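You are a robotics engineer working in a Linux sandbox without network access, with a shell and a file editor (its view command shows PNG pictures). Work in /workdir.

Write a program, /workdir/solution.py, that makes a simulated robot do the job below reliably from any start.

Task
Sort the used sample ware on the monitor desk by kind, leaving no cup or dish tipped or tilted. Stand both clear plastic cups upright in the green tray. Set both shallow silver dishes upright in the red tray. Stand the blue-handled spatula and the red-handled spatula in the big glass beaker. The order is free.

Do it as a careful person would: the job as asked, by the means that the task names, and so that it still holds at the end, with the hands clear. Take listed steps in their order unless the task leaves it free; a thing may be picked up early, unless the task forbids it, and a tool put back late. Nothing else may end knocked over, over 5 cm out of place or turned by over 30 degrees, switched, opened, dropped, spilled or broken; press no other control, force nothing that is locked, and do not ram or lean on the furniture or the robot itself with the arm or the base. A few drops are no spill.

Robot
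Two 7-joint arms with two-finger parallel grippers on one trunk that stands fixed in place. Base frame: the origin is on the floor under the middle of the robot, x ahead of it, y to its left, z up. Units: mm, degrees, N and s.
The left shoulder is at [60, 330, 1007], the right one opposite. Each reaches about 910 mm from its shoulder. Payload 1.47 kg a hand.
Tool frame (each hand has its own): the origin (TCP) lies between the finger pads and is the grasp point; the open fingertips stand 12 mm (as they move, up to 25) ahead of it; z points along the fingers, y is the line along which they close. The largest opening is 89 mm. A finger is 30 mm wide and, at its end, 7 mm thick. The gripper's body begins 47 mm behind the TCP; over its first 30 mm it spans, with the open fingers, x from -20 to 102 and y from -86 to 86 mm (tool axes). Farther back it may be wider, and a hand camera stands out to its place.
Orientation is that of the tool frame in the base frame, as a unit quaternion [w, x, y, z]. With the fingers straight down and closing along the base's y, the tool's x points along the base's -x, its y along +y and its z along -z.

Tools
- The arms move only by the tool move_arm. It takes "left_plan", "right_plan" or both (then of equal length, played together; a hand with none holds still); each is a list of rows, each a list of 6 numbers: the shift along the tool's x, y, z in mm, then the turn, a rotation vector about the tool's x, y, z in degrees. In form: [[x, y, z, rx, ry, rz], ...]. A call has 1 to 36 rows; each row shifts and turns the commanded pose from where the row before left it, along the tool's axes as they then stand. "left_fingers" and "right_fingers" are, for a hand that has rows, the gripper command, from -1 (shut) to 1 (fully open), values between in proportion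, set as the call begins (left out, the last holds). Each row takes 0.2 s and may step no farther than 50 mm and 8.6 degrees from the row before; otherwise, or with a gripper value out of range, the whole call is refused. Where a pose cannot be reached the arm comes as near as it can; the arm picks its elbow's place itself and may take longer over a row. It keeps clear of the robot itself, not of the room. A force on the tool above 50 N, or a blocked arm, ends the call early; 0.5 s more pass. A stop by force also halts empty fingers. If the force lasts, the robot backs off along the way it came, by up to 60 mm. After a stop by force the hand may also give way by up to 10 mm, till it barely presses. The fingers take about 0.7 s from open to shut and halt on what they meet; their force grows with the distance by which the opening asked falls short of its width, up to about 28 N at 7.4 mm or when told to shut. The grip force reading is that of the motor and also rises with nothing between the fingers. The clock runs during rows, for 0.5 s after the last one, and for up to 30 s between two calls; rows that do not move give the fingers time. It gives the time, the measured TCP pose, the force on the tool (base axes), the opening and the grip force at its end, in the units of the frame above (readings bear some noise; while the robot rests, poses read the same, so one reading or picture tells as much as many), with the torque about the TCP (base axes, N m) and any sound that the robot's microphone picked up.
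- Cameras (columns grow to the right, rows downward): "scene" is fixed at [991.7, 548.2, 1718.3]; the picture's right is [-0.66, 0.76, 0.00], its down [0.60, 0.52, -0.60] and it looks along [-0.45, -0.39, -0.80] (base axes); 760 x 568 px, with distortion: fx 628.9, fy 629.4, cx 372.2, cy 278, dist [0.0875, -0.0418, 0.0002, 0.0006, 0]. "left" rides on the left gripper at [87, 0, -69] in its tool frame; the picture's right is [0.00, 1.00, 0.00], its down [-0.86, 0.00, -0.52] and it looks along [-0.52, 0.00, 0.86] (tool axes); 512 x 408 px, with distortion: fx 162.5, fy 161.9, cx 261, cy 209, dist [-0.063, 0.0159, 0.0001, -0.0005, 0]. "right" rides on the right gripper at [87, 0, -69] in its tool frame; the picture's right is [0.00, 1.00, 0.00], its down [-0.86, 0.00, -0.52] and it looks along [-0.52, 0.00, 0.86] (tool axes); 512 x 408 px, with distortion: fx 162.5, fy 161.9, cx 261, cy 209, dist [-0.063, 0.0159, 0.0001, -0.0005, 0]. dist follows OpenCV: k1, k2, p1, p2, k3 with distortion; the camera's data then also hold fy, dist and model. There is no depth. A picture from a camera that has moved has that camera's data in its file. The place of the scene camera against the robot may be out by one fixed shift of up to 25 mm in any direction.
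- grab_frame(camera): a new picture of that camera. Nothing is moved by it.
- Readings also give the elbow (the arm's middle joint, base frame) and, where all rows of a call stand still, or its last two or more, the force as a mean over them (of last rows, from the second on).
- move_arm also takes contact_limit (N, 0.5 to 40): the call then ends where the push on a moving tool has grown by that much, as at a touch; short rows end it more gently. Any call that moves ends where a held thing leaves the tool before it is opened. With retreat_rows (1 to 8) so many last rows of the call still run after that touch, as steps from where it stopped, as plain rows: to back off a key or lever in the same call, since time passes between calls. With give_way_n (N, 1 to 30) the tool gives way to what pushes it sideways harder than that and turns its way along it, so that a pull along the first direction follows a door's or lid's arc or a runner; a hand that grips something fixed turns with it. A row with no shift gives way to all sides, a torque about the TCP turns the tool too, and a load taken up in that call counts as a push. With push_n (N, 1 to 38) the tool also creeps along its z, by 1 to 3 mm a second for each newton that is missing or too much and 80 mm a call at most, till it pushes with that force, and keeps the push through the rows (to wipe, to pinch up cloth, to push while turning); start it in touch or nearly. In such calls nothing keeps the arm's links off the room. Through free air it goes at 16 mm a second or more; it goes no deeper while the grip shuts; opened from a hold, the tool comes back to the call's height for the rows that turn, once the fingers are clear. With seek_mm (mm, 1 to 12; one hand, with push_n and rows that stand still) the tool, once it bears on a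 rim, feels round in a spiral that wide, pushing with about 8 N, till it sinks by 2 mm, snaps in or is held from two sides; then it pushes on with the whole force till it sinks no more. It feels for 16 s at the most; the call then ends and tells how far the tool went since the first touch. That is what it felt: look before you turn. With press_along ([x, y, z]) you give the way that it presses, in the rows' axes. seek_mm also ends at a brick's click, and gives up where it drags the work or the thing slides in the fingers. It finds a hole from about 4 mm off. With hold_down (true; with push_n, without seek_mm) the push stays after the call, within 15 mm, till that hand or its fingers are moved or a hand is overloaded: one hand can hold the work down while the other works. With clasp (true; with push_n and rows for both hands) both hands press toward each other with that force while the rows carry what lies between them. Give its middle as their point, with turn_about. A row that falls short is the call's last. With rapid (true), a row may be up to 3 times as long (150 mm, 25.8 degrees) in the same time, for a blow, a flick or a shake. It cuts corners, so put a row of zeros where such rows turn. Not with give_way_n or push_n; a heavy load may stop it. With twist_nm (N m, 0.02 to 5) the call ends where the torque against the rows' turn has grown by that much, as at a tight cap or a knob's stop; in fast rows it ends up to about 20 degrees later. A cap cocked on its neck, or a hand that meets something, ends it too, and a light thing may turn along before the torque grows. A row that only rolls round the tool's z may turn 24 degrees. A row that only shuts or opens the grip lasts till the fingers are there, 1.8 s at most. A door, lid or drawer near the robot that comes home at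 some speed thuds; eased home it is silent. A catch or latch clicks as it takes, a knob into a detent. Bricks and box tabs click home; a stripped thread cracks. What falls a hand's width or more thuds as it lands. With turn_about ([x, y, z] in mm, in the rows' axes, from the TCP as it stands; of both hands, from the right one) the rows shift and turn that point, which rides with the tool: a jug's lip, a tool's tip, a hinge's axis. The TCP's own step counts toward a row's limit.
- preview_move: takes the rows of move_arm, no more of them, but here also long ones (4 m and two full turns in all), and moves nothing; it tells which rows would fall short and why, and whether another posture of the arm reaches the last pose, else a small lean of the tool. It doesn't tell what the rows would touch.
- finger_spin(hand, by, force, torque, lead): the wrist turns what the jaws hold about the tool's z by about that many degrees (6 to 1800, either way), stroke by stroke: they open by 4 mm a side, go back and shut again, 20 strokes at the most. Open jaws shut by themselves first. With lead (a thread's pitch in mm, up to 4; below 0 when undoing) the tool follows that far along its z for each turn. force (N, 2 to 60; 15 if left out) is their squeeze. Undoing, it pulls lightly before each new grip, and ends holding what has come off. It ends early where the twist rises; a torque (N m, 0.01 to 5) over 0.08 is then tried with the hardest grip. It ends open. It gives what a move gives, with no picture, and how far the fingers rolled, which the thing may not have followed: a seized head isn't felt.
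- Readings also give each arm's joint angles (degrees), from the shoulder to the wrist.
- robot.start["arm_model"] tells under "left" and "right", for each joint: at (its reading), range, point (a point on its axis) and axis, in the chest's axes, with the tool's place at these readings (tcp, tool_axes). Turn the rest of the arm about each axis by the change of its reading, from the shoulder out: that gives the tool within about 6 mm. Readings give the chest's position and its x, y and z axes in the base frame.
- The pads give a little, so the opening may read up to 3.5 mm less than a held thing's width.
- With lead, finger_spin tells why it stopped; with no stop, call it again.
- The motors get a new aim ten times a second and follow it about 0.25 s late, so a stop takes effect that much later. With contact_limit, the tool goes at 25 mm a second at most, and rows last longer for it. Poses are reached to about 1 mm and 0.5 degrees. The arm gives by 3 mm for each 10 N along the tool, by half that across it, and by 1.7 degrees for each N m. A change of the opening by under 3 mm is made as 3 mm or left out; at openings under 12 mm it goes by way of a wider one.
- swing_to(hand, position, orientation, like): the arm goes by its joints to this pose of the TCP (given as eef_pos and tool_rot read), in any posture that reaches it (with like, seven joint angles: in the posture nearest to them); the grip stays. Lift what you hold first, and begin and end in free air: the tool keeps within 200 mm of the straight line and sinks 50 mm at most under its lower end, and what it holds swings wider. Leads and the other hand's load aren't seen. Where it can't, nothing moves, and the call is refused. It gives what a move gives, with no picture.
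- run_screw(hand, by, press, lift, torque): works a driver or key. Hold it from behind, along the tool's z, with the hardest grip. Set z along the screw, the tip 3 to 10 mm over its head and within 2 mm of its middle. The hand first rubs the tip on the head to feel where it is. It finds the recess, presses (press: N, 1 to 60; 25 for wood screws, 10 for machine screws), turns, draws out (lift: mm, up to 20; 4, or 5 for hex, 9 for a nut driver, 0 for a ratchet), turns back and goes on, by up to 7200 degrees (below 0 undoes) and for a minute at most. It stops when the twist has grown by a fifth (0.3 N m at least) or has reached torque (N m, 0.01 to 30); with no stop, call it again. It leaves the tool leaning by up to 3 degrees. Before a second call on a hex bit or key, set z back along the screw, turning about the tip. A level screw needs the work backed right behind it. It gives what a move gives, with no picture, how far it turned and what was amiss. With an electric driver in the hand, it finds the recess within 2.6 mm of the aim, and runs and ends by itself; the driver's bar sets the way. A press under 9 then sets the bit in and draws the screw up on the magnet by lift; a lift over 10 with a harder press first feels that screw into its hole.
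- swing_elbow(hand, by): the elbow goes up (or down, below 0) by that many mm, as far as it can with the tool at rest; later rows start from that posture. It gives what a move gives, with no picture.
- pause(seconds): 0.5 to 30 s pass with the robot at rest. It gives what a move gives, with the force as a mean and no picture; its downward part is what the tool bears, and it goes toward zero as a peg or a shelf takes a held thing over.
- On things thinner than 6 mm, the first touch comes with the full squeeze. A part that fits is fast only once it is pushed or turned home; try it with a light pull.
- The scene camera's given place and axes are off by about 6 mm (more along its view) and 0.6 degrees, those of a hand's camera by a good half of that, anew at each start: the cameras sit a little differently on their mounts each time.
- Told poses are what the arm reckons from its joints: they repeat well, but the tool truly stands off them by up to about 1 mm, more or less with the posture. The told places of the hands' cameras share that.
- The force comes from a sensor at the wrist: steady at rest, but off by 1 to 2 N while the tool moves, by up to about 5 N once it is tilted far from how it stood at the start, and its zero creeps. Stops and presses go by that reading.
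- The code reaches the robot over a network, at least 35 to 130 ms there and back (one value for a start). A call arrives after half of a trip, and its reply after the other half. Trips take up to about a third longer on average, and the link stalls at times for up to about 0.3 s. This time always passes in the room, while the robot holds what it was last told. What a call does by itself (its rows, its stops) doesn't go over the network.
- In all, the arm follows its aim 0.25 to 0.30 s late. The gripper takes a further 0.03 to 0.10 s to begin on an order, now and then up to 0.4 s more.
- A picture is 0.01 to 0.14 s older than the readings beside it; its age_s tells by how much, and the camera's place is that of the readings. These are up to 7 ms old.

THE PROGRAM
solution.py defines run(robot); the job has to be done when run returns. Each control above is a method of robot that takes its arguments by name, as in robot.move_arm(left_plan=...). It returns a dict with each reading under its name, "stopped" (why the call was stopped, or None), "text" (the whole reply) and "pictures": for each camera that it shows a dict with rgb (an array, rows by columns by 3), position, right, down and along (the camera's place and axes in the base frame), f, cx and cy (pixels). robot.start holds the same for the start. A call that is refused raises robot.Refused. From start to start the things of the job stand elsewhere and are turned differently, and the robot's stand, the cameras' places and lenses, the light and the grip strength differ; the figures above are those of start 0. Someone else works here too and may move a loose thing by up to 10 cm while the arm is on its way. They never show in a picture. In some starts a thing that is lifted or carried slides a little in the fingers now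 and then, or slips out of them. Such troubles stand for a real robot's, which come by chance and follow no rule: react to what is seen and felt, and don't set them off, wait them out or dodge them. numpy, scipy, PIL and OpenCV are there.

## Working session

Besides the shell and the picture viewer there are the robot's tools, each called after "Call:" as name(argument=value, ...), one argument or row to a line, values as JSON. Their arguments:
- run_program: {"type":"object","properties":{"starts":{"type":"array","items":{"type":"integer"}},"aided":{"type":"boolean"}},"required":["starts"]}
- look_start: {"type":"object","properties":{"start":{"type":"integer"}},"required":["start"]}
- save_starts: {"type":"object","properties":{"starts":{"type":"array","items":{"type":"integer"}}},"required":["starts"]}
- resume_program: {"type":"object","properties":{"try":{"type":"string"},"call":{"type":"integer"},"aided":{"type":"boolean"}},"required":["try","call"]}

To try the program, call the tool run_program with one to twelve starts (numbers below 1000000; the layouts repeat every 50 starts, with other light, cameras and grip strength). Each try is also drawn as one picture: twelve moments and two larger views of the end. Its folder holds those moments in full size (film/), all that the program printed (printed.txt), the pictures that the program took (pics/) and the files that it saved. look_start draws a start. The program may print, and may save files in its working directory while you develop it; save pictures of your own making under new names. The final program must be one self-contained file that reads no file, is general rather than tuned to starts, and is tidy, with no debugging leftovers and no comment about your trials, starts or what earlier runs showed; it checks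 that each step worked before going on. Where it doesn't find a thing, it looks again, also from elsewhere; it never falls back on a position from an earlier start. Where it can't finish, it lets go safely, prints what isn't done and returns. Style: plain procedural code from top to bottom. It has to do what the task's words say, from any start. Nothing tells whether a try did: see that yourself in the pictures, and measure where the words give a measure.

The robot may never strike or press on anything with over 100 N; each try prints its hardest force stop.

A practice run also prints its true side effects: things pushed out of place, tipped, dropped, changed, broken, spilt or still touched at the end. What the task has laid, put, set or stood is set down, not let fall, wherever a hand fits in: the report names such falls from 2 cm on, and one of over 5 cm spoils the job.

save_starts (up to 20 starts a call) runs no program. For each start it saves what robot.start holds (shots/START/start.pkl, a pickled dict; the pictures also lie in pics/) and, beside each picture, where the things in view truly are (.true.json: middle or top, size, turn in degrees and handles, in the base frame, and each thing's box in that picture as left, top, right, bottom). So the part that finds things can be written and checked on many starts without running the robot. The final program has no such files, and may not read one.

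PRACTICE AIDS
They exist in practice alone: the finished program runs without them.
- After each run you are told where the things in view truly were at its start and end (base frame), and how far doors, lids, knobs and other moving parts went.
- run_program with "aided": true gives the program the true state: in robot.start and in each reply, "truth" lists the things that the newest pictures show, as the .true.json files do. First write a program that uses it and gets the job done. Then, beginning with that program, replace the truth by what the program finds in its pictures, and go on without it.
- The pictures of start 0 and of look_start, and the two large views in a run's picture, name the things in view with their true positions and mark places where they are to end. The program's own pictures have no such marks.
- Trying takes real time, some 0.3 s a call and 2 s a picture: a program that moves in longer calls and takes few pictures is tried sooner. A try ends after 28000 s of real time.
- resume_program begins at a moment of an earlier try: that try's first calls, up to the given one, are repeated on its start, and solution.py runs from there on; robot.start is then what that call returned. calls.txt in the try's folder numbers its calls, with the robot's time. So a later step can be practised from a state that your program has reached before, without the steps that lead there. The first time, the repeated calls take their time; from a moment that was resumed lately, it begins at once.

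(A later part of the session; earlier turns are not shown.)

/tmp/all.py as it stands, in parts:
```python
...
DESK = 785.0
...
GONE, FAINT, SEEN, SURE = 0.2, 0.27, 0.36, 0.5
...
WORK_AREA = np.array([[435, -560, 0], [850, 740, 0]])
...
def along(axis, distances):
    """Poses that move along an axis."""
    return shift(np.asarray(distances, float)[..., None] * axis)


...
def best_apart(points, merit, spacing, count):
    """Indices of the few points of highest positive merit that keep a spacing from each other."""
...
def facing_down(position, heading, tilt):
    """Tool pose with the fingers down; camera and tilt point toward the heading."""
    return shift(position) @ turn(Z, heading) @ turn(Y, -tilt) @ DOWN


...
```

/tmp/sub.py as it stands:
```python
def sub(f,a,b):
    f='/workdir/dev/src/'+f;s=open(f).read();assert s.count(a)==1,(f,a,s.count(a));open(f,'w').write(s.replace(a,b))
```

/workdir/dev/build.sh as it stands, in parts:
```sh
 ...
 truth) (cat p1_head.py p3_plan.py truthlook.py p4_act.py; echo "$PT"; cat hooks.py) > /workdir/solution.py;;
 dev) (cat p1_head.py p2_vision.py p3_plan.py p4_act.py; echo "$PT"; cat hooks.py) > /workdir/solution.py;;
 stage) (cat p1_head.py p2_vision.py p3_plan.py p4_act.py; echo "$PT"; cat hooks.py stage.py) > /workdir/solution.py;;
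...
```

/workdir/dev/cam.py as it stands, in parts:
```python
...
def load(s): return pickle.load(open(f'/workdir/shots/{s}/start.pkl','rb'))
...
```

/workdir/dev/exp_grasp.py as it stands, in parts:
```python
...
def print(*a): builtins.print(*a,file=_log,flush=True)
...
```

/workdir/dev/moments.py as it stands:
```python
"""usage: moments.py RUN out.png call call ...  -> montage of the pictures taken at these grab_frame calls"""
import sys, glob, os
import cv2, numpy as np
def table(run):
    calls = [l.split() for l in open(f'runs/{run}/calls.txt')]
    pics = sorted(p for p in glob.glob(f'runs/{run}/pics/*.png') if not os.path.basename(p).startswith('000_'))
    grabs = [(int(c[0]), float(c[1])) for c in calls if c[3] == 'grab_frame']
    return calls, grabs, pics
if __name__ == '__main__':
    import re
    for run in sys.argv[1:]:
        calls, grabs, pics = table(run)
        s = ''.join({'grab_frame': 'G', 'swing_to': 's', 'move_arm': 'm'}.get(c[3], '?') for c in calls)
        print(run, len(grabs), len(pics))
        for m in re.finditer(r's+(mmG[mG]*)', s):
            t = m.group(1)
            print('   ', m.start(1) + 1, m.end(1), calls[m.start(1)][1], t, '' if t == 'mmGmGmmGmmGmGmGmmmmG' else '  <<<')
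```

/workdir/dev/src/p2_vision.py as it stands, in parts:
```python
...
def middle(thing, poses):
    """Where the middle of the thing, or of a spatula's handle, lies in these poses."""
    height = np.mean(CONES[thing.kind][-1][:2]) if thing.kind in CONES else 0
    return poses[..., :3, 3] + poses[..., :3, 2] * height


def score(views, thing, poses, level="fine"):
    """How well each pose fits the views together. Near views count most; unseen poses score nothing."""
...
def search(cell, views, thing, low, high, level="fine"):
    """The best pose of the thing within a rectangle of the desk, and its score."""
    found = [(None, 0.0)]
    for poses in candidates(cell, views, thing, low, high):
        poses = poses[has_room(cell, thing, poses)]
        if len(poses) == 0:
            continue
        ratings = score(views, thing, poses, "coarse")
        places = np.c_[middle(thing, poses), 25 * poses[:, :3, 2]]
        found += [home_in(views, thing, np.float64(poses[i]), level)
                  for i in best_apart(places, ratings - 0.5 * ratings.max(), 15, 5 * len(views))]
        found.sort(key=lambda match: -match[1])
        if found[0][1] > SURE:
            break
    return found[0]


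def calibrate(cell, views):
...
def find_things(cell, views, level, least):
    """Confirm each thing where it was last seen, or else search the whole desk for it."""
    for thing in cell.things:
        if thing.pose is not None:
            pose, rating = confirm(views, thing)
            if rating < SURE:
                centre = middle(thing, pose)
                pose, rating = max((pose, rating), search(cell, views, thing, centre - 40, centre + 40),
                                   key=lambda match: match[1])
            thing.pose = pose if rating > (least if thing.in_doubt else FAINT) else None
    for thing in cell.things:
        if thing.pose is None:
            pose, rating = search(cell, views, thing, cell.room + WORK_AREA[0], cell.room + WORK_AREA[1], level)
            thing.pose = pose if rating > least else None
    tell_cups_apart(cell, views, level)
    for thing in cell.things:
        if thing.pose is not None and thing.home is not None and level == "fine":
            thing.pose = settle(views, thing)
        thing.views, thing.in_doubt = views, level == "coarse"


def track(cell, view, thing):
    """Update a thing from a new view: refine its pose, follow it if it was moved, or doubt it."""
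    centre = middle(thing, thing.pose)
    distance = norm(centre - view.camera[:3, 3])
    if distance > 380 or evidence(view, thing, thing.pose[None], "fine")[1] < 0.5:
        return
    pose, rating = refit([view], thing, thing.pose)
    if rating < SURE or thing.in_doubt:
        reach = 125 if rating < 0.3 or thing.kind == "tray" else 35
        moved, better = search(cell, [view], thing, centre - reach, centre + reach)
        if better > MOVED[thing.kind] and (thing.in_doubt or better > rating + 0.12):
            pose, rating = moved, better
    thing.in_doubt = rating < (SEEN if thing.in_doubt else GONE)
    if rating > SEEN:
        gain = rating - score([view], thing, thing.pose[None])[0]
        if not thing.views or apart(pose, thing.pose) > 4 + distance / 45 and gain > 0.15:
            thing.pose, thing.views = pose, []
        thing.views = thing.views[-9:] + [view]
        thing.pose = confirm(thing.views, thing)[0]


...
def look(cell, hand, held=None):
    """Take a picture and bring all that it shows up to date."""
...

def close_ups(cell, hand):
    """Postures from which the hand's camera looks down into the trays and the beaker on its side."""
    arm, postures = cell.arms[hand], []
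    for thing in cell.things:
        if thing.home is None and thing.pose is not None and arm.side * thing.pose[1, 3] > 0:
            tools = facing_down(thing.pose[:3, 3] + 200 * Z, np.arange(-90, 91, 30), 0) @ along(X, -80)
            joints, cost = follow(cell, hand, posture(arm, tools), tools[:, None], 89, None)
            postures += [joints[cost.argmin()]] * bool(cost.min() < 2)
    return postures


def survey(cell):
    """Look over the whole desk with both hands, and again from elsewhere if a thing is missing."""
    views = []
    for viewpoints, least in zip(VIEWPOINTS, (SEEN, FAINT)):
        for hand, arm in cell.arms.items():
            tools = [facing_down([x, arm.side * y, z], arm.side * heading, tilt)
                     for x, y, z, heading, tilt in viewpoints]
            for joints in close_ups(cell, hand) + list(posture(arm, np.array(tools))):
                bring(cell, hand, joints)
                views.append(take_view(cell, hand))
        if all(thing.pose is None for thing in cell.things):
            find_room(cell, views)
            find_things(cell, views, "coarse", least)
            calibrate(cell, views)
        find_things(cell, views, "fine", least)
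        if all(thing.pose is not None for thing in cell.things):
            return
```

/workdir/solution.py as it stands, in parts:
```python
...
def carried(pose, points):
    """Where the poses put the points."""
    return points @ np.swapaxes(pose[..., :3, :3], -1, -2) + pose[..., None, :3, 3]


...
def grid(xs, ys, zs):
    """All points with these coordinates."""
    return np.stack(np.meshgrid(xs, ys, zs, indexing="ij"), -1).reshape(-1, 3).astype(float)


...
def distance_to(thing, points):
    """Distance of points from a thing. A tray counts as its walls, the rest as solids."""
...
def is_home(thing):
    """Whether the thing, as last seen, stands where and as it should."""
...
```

```bash
cd /workdir; python3 - <<'E'
exec(open('/tmp/sub.py').read())
f='p2_vision.py'
sub(f,'"""The best pose of the thing within a rectangle of the desk, and its score."""','"""Poses of the thing within a rectangle of the desk, each with its score, the best first."""')
sub(f,'''            break
    return found[0]
''','''            break
    return found
''')
sub(f,'''    """Confirm each thing where it was last seen, or else search the whole desk for it."""
''','''    """Confirm each thing where it was last seen, or else search the desk. Gives places worth a closer look."""
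''')
sub(f,'''search(cell, views, thing, centre - 40, centre + 40),
''','''search(cell, views, thing, centre - 40, centre + 40)[0],
''')
sub(f,'''    for thing in cell.things:
        if thing.pose is None:
            pose, rating = search(cell, views, thing, cell.room + WORK_AREA[0], cell.room + WORK_AREA[1], level)
            thing.pose = pose if rating > least else None
''','''    hints = []
    for thing in cell.things:
        if thing.pose is None:
            found = search(cell, views, thing, cell.room + WORK_AREA[0], cell.room + WORK_AREA[1], level)
            if found[0][1] > least:
                thing.pose = found[0][0]
            else:
                places, ratings = np.array([middle(thing, pose) for pose, _ in found[:-1]]), None
''')
E
git diff --stat 2>/dev/null | head -1; python3 - <<'E'
exec(open('/tmp/sub.py').read())
f='p2_vision.py'
sub(f,'''            if found[0][1] > least:
                thing.pose = found[0][0]
            else:
                places, ratings = np.array([middle(thing, pose) for pose, _ in found[:-1]]), None
''','''            if found[0][1] > least:
                thing.pose = found[0][0]
            elif found[0][1] > GONE:
                places = np.array([[*middle(thing, pose)[:2], rating] for pose, rating in found if rating > GONE])
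                hints += list(places[best_apart(places, places[:, 2], 70, 4), :2])
''')
sub(f,'''        thing.views, thing.in_doubt = views, level == "coarse"
''','''        thing.views, thing.in_doubt = views, level == "coarse"
    return hints
''')
sub(f,'''search(cell, [view], thing, centre - reach, centre + reach)
''','''search(cell, [view], thing, centre - reach, centre + reach)[0]
''')
sub(f,'''def close_ups(cell, hand):
    """Postures from which the hand's camera looks down into the trays and the beaker on its side."""
    arm, postures = cell.arms[hand], []
    for thing in cell.things:
        if thing.home is None and thing.pose is not None and arm.side * thing.pose[1, 3] > 0:
            tools = facing_down(thing.pose[:3, 3] + 200 * Z, np.arange(-90, 91, 30), 0) @ along(X, -80)
''','''def close_ups(cell, hand, places):
    """Postures from which the hand's camera looks down on those places of the desk that are on its side."""
    arm, postures = cell.arms[hand], []
    for x, y in places:
        if arm.side * y > 0:
            tools = facing_down([x, y, DESK + 200], np.arange(-90, 91, 30), 0) @ along(X, -80)
''')
sub(f,'''    """Look over the whole desk with both hands, and again from elsewhere if a thing is missing."""
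    views = []
''','''    """Look into trays and beaker and over the desk. If a thing is missing, look again, closer and from elsewhere."""
    views, places = [], [thing.pose[:2, 3] for thing in cell.things if thing.home is None and thing.pose is not None]
''')
sub(f,'close_ups(cell, hand) + list','close_ups(cell, hand, places) + list')
sub(f,'''        find_things(cell, views, "fine", least)
        if all(thing.pose is not None''','''        places = find_things(cell, views, "fine", least)
        if all(thing.pose is not None''')
E
diff dev/src_032/p2_vision.py dev/src/p2_vision.py; awk 'length>120' dev/src/p*.py; grep -n "search(" dev/src/p*.py; cat dev/src/stage.py | head -40; sed -n 1,12p runs/032_start508/calls.txt | cut -c1-150
```

```text
272a273,283
> def has_room(cell, thing, poses):
>     """Which poses are possible, in that a cup does not pass through the other cup or the beaker."""
>     possible = np.ones(len(poses), bool)
>     for other in cell.things if "cup" in thing.kind else []:
>         if other is not thing and other.pose is not None and ("cup" in other.kind or other.kind == "beaker"):
>             _, height, radius, _ = CONES[thing.kind][0]
>             spine = carried(poses, grid([0], [0], np.linspace(radius, height - radius, 3)))
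>             possible &= distance_to(other, spine).min(1) > radius - 7
>     return possible
> 
> 
274c285
<     """The best pose of the thing within a rectangle of the desk, and its score."""
---
>     """Poses of the thing within a rectangle of the desk, each with its score, the best first."""
276a288
>         poses = poses[has_room(cell, thing, poses)]
282c294
<                   for i in best_apart(places, ratings - 0.5 * ratings.max(), 15, 4 + len(views))]
---
>                   for i in best_apart(places, ratings - 0.5 * ratings.max(), 15, 5 * len(views))]
286c298
<     return found[0]
---
>     return found
325c337
<     """Confirm each thing where it was last seen, or else search the whole desk for it."""
---
>     """Confirm each thing where it was last seen, or else search the desk. Gives places worth a closer look."""
331c343
<                 pose, rating = max((pose, rating), search(cell, views, thing, centre - 40, centre + 40),
---
>                 pose, rating = max((pose, rating), search(cell, views, thing, centre - 40, centre + 40)[0],
333a346
>     hints = []
336,337c349,354
<             pose, rating = search(cell, views, thing, cell.room + WORK_AREA[0], cell.room + WORK_AREA[1], level)
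<             thing.pose = pose if rating > least else None
---
>             found = search(cell, views, thing, cell.room + WORK_AREA[0], cell.room + WORK_AREA[1], level)
>             if found[0][1] > least:
>                 thing.pose = found[0][0]
>             elif found[0][1] > GONE:
>                 places = np.array([[*middle(thing, pose)[:2], rating] for pose, rating in found if rating > GONE])
>                 hints += list(places[best_apart(places, places[:, 2], 70, 4), :2])
342a360
>     return hints
354c372
<         moved, better = search(cell, [view], thing, centre - reach, centre + reach)
---
>         moved, better = search(cell, [view], thing, centre - reach, centre + reach)[0]
395,396c413,414
< def close_ups(cell, hand):
<     """Postures from which the hand's camera looks down into the trays and the beaker on its side."""
---
> def close_ups(cell, hand, places):
>     """Postures from which the hand's camera looks down on those places of the desk that are on its side."""
398,400c416,418
<     for thing in cell.things:
<         if thing.home is None and thing.pose is not None and arm.side * thing.pose[1, 3] > 0:
<             tools = facing_down(thing.pose[:3, 3] + 200 * Z, np.arange(-90, 91, 30), 0) @ along(X, -80)
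---
>     for x, y in places:
>         if arm.side * y > 0:
>             tools = facing_down([x, y, DESK + 200], np.arange(-90, 91, 30), 0) @ along(X, -80)
407,408c425,426
<     """Look over the whole desk with both hands, and again from elsewhere if a thing is missing."""
<     views = []
---
>     """Look into trays and beaker and over the desk. If a thing is missing, look again, closer and from elsewhere."""
>     views, places = [], [thing.pose[:2, 3] for thing in cell.things if thing.home is None and thing.pose is not None]
413c431
<             for joints in close_ups(cell, hand) + list(posture(arm, np.array(tools))):
---
>             for joints in close_ups(cell, hand, places) + list(posture(arm, np.array(tools))):
420c438
<         find_things(cell, views, "fine", least)
---
>         places = find_things(cell, views, "fine", least)
dev/src/p2_vision.py:284:def search(cell, views, thing, low, high, level="fine"):
dev/src/p2_vision.py:343:                pose, rating = max((pose, rating), search(cell, views, thing, centre - 40, centre + 40)[0],
dev/src/p2_vision.py:349:            found = search(cell, views, thing, cell.room + WORK_AREA[0], cell.room + WORK_AREA[1], level)
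dev/src/p2_vision.py:372:        moved, better = search(cell, [view], thing, centre - reach, centre + reach)[0]

# ======== staged drops (practice only) ========
_put=put;_staged=set();_rng=[None];_WHO=[]
def _normal_free(cell,t):
    for hand,arm in cell.arms.items():
        for _,gap,manner in grasps(t,True):
            tools=t.pose@manner
            if np.isfinite(follow(cell,hand,posture(arm,tools),withdrawal(tools),gap,t)[1]).any(): return True
    return False
def _stage(cell,hand,t,tight):
    rng=_rng[0];arm=cell.arms[hand];cup='cup' in t.kind;keep=t.pose
    flat=stances(SimpleNamespace(kind=t.kind,pose=None))[-1][0]
    for n in range(1500):
        h=rng.uniform(0,360);c=t.home.pose[:2,3]+rng.uniform(-1,1,2)*(170 if cup else 85)
        floor=DESK+3*any(over_tray(g,np.r_[c,790][None])[0] for g in cell.things[:2])
        t.pose=shift([*c,floor])@turn(Z,h)@flat;pts=carried(t.pose,skin_points(t.kind));room=free_space(cell,pts,t).min()
        if room<2 or pts[:,0].min()<cell.room[0]+DESK_EDGE+15 or room>(14 if tight else 60): continue
        if tight and _normal_free(cell,t): continue
        lie=t.pose
        for up in (8,20,35,50):
            goal=shift(lie[:3,3]+up*Z)@turn(Z,h)@turn(Y,65 if cup else 90)@turn(Z,np.arange(0,360,2))
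            tools=goal@t.grasp;tools=tools[(np.abs(tools[:,2,1])<0.03)&(tools[:,2,2]<-0.45)]
            if len(tools)==0: continue
            q=posture(arm,tools);cost=follow(cell,hand,q,along(Z,[0,40,80,130])@tools[:,None],GAPS[t.kind][4],t)[1]+follow(cell,hand,q,withdrawal(tools),GAPS[t.kind][4],t)[1]
            if cost.min()<14:
                tool=tools[cost.argmin()];t.pose=keep;LOG('STAGE',t.name,'tight' if tight else '',middle(t,lie),'h%.0f'%h,'up',up,'room %.0f'%room,'n',n)
                move(cell,hand,[along(Z,150)@tool_pose(cell,hand)])
                swing(cell,hand,posture(arm,(along(Z,150)@tool)[None])[0]);move(cell,hand,[tool],step=15)
                return True
    t.pose=keep;return False
def put(cell,plan):
    t,hand=plan.thing,plan.hand
    if _rng[0] is None:
        _rng[0]=np.random.default_rng(int(abs(cell.things[0].pose[:2,3].sum())*10));_WHO.extend([_rng[0].choice(['tall cup','short cup','short cup']),_rng[0].choice(['red spatula','blue spatula'])])
    if t.name in _WHO and t.name not in _staged:
        _staged.add(t.name)
        if _stage(cell,hand,t,_rng[0].random()<0.7):
            t.pose,t.in_doubt,t.views=None,True,[]
            grip(cell,hand,GAPS[t.kind][4]);back_off(cell,hand);look(cell,hand);return
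    _put(cell,plan)
1 3.4 s swing_to
2 7.2 s swing_to
3 7.2 s grab_frame
4 9.1 s swing_to
5 10.7 s swing_to
6 10.7 s grab_frame
7 14.3 s swing_to
8 14.4 s grab_frame
9 17.0 s swing_to
10 17.0 s grab_frame
11 19.5 s swing_to
12 20.9 s swing_to
```

```bash
cd /workdir; python3 - <<'E'
exec(open('/tmp/sub.py').read())
sub('p2_vision.py','''            spine = carried(poses, grid([0], [0], np.linspace(radius, height - radius, 3)))
            possible &= distance_to(other, spine).min(1) > radius - 7
''','''            for z in np.linspace(radius, height - radius, 3):
                possible &= distance_to(other, poses[:, :3, 3] + z * poses[:, :3, 2]) > radius - 7
''')
E
dev/build.sh final; cp solution.py dev/solution_033_cand.py
python3 - <<'E'
import pickle,numpy as np
room,mounts,ps=pickle.load(open('/tmp/c508.pkl','rb'))
tail='''

_survey,_next,_search,_first=survey,next_plan,search,[True]
def survey(cell):
    if _first[0]:
        _first[0]=False
        cell.room=np.array(%r);cell.mounts={h:np.array(v) for h,v in %r.items()}
        for t,p in zip(cell.things,%r): t.pose=None if p is None else np.array(p)
    _survey(cell)
    print('survey',[(t.name,None if t.pose is None else middle(t,t.pose).round().tolist()) for t in cell.things],flush=True)
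def search(cell,views,thing,low,high,level='fine'):
    found=_search(cell,views,thing,low,high,level)
    if len(views)>1: print(thing.name,len(views),[(middle(thing,p).round().tolist(),round(float(r),2)) for p,r in found[:6] if p is not None],flush=True)
    return found
def next_plan(cell):
    short=cell.things[4]
    if is_home(short) or short.tries>2: return None
    for t in cell.things[5:]: t.tries=99
    return _next(cell)
'''%(room.tolist(),{h:v.tolist() for h,v in mounts.items()},[None if p is None else p.tolist() for p in ps])
open('/workdir/solution.py','a').write(tail)
E
python3 -m py_compile solution.py; rm -rf __pycache__; grep -n -i "resum\|arm_model" dev/src/hooks.py; sed -n 60,68p runs/032_start508/calls.txt
```

```text
1236 /workdir/solution.py
24:                c=kw['camera'];s.pics.append(dict(cam=c,n=s.n,pic=rep['pictures'][c],truth=rep.get('truth'),rep={k:v for k,v in s.rep.items() if k not in('truth','pictures','text','arm_model')},tag=_TAG[0]));LOG('#%d'%s.n,'pic',len(s.pics)-1,c,s.tr())
60 115.0 s grab_frame
61 116.7 s move_arm
62 118.2 s move_arm
63 120.0 s move_arm
64 120.0 s grab_frame
65 124.9 s swing_to
66 124.9 s grab_frame
67 126.6 s swing_to
68 128.1 s swing_to
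```

Call:
resume_program(
  try="032_start508",
  call=64,
)

```text
start 508: the program ran to its end; ended at 427 s after 165 calls; force stops 0; side effects: cup spare tipped; picture: runs/033_start508/film.png
truly, at the start (base frame, mm): tall sample cup middle [663.0, 126.0, 828.0], turned 91.0 degrees; passed tray top [570.0, 548.0, 788.0], turned 164.0 degrees; sample cup middle [674.0, 192.0, 821.0], turned 58.0 degrees; weighing dish middle [520.0, 150.0, 793.0], turned -90.0 degrees; rejected tray top [663.0, -372.0, 788.0], turned -90.0 degrees; weighing dish middle [710.0, -130.0, 793.0], turned -90.0 degrees; lab spatula middle [530.0, 30.0, 791.0], turned -90.0 degrees; mixing beaker middle [770.0, 268.0, 831.0], turned -66.0 degrees; lab spatula middle [458.0, -104.0, 791.0], turned 100.0 degrees
truly, at the end (base frame, mm): tall sample cup middle [608.0, 547.0, 831.0], turned 151.0 degrees; passed tray top [570.0, 548.0, 788.0], turned 163.0 degrees; sample cup middle [605.0, -14.0, 806.0], turned -27.0 degrees; weighing dish middle [520.0, 150.0, 793.0], turned -90.0 degrees; rejected tray top [663.0, -372.0, 788.0], turned -90.0 degrees; weighing dish middle [710.0, -130.0, 793.0], turned -90.0 degrees; lab spatula middle [530.0, 30.0, 791.0], turned -90.0 degrees; mixing beaker middle [770.0, 268.0, 831.0], turned -66.0 degrees; lab spatula middle [458.0, -104.0, 791.0], turned 100.0 degrees; melt flow tester start button middle [569.0, -692.0, 847.0], slid to -0.0 (shut 0.0, open 4.0); passed tray middle [570.0, 548.0, 796.0], turned 163.0 degrees; melt flow tester heat button middle [569.0, -726.0, 847.0], slid to -0.0 (shut 0.0, open 4.0); melt flow tester purge button middle [569.0, -760.0, 847.0], slid to -0.0 (shut 0.0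, open 4.0)
truly, parts that move: die plug knob slides from 0 (shut) to 35 (open) mm: 0 at the start, 0 to 0 on the way, 0 at the end; melt flow tester start button slides from 0 (shut) to 4 (open) mm: -0 at the start, -0 to -0 on the way, -0 at the end; melt flow tester heat button slides from 0 (shut) to 4 (open) mm: -0 at the start, -0 to -0 on the way, -0 at the end; melt flow tester purge button slides from 0 (shut) to 4 (open) mm: -0 at the start, -0 to -0 on the way, -0 at the end; computer power button slides from 0 (shut) to 4 (open) mm: -0 at the start, -0 to -0 on the way, -0 at the end; melt flow tester cut button slides from 0 (shut) to 4 (open) mm: -0 at the start, -0 to -0 on the way, -0 at the end; melt flow tester power switch turns from 0 (shut) to 24 (open) degrees: -0 at the start, -0 to -0 on the way, -0 at the end; near chair seat turns from 0 (shut) to 360 (open) degrees: -0 at the start, -0 to -0 on the way, -0 at the end
short cup 10 [([631.0, 560.0, 817.0], 0.35), ([613.0, 503.0, 817.0], 0.33), ([614.0, 503.0, 817.0], 0.32), ([610.0, 486.0, 814.0], 0.32), ([631.0, -299.0, 810.0], 0.3), ([500.0, 518.0, 814.0], 0.3)]
short cup 22 [([455.0, 361.0, 807.0], 0.35), ([631.0, 495.0, 810.0], 0.31), ([631.0, 495.0, 810.0], 0.29), ([632.0, 500.0, 814.0], 0.26), ([647.0, 554.0, 814.0], 0.26), ([632.0, -303.0, 810.0], 0.25)]
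survey [('green tray', [570.0, 548.0, 785.0]), ('red tray', [665.0, -372.0, 785.0]), ('beaker', [770.0, 268.0, 831.0]), ('tall cup', [607.0, 547.0, 830.0]), ('short cup', [455.0, 361.0, 807.0]), ('first dish', [520.0, 150.0, 792.0]), ('second dish', [711.0, -130.0, 792.0]), ('red spatula', [466.0, -147.0, 791.0]), ('blue spatula', [530.0, 72.0, 791.0])]
survey [('green tray', [570.0, 548.0, 785.0]), ('red tray', [665.0, -372.0, 785.0]), ('beaker', [770.0, 269.0, 831.0]), ('tall cup', [607.0, 548.0, 830.0]), ('short cup', [651.0, 50.0, 807.0]), ('first dish', [520.0, 150.0, 792.0]), ('second dish', [711.0, -129.0, 792.0]), ('red spatula', [466.0, -147.0, 791.0]), ('blue spatula', [530.0, 72.0, 791.0])]
survey [('green tray', [570.0, 548.0, 785.0]), ('red tray', [665.0, -372.0, 785.0]), ('beaker', [770.0, 269.0, 831.0]), ('tall cup', [607.0, 548.0, 830.0]), ('short cup', [605.0, -14.0, 807.0]), ('first dish', [520.0, 150.0, 792.0]), ('second dish', [711.0, -129.0, 792.0]), ('red spatula', [466.0, -147.0, 791.0]), ('blue spatula', [530.0, 72.0, 791.0])]
Not done: short cup, first dish, second dish, red spatula, blue spatula
```

```bash
cd /workdir; cp dev/solution_033_cand.py solution.py; awk 'length>120' solution.py; tail -3 solution.py; python3 dev/moments.py 033_start508; awk '{printf "%s ", ($4=="grab_frame"?"G":$4=="move_arm"?"m":$4=="swing_to"?"s":"?") ($1%10==0?"["$1":"$2"]":"")}' runs/033_start508/calls.txt
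```

```text
        travel(cell, hand, arm.rest)
    undone = [thing.name for thing in cell.things if thing.home is not None and not is_home(thing)]
    print("Not done: " + ", ".join(undone) if undone else "All the ware is sorted.")
033_start508 78 58
    27 46 67.1 mmGmGmmGmmGmGmGmmmmG 
    48 64 100.4 mmGmGmmGmmGmGmmmG   <<<
    123 142 262.9 mmGmGmmGmmGmGmGmmmmG 
    144 161 300.1 mmGmGmmGmmGmGmmmmG   <<<
    194 199 378.4 mmGmGm   <<<
s s G s s G s G s G[10:17.0] s s s s G s s G s G[20:31.7] s G s s s s m m G m[30:69.5] G m m G m m G m G m[40:85.0] G m m m m G s m m G[50:101.3] m G m m G m m G m G[60:115.0] m m m G s G s s G s[70:129.7] s G s G s G s s s G[80:144.8] s s G s s G s G s G[90:159.6] s s s s G s G s G s[100:203.6] G s G s G s G s s s[110:216.2] G s G s G s G s G s[120:257.6] s s m m G m G m m G[130:269.9] m m G m G m G m m m[140:285.6] m G s m m G m G m m[150:306.0] G m m G m G m m m m[160:321.1] G s s G s s G s s G[170:332.1] s G s G s s s s G s[180:348.8] s G s s G s G s G s[190:370.3] s s s m m G m G m s[200:386.7] s G s s G s s G s G[210:398.5] s G s s s s G s s G[220:411.2] s s G s G s G s s 
```

View /workdir/runs/033_start508/film.png

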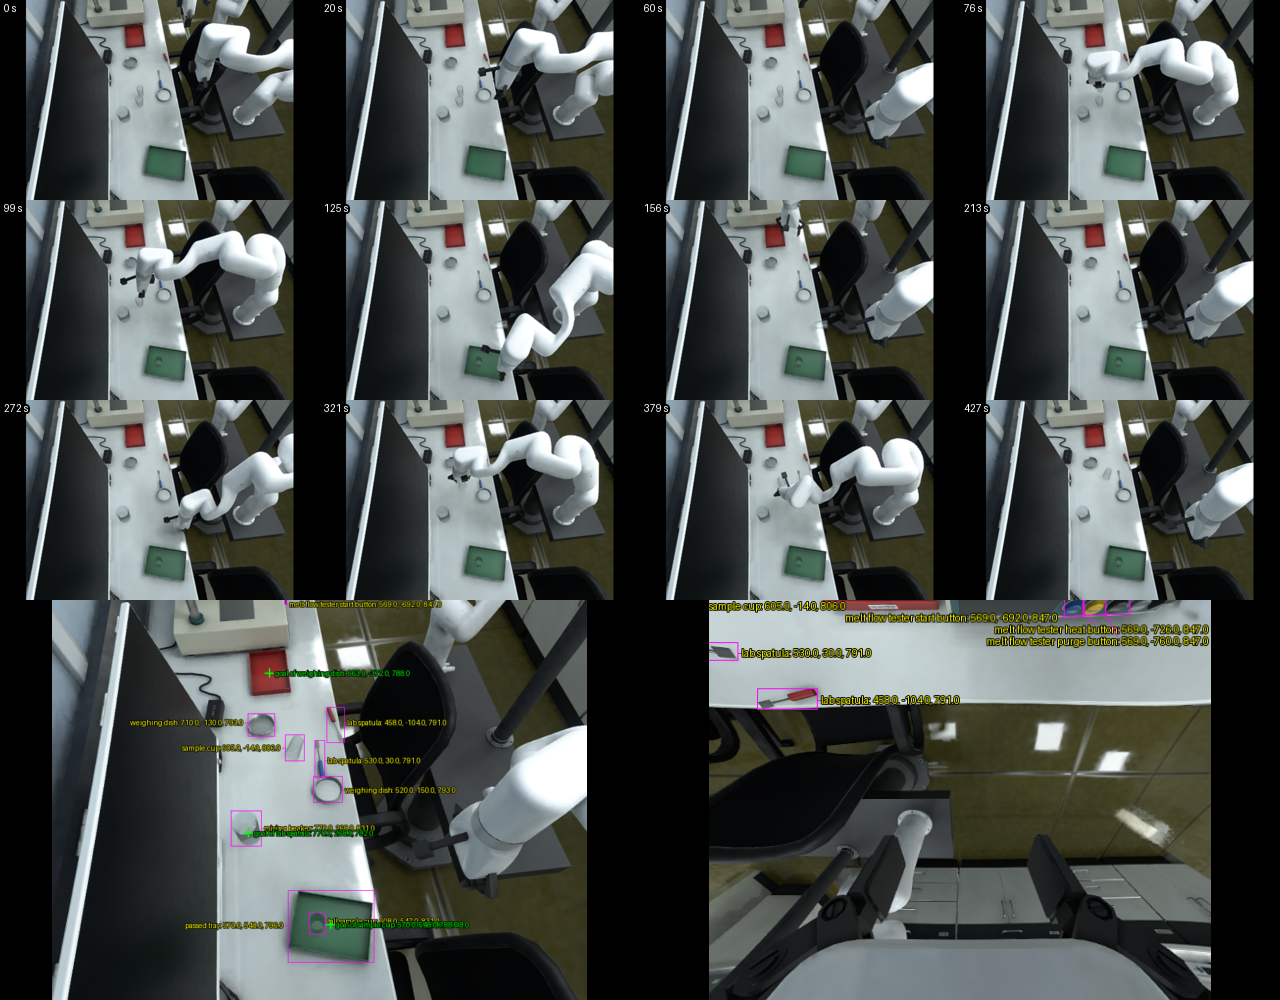

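```bash
cd /workdir; ls -l --time-style=full-iso runs/033_start508/pics/*.png | awk '{print $7,$9}' | sed 's/\..* .*\// /' | awk 'NR%6==1' | tr '\n' ' '; echo; ls -l --time-style=full-iso runs/033_start508 | awk '{print $7,$9}'; for r in 030_start316 030_start325 030_start428 030_start439 032_start530 032_start500 032_start508 032_start510; do echo $r $(stat -c '%w | %y' runs/$r runs/$r/calls.txt | cut -c12-19,50-58); done; ps aux --sort=-%cpu | head -4 | cut -c1-150; free -m
```

```text
00:00:00 079_left.png 00:00:00 098_right.png 00:00:00 118_left.png 00:00:00 134_right.png 00:00:00 152_left.png 00:00:00 173_left.png 00:00:00 193_left.png 00:00:00 212_right.png 00:00:00 234_left.png 00:00:00 253_right.png 
 
00:00:00.000000000 calls.txt
05:16:32.550139493 film
00:00:00.000000000 film.png
05:14:55.737295872 pics
05:15:28.718139493 printed.txt
04:46:07.146518560 solution.py
030_start316 02:04:0302:21:34. 02:21:3300:00:00.
030_start325 02:02:4402:33:08. 02:33:0800:00:00.
030_start428
030_start439
032_start530 03:44:2104:00:42. 04:00:4200:00:00.
032_start500 03:43:2504:06:12. 04:06:1200:00:00.
032_start508 03:44:1304:34:34. 04:34:3400:00:00.
032_start510 03:43:1804:03:59. 04:03:5900:00:00.
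USER       PID %CPU %MEM    VSZ   RSS TTY      STAT START   TIME COMMAND
agent     2324  100  0.1   7112  4240 ?        R    05:17   0:00 ps aux --sort=-%cpu
root         1  0.2  0.3  63116 12288 ?        S<Ll Dec25   3:59 /process_api --firecracker-init --addr 0.0.0.0:2024 --max-ws-buffer-size 32768 --bloc
               total        used        free      shared  buff/cache   available
Mem:            3984         342        3635          13         246        3641
Swap:              0           0           0stat: cannot statx 'runs/030_start428': No such file or directory
stat: cannot statx 'runs/030_start428/calls.txt': No such file or directory
stat: cannot statx 'runs/030_start439': No such file or directory
stat: cannot statx 'runs/030_start439/calls.txt': No such file or directory
```

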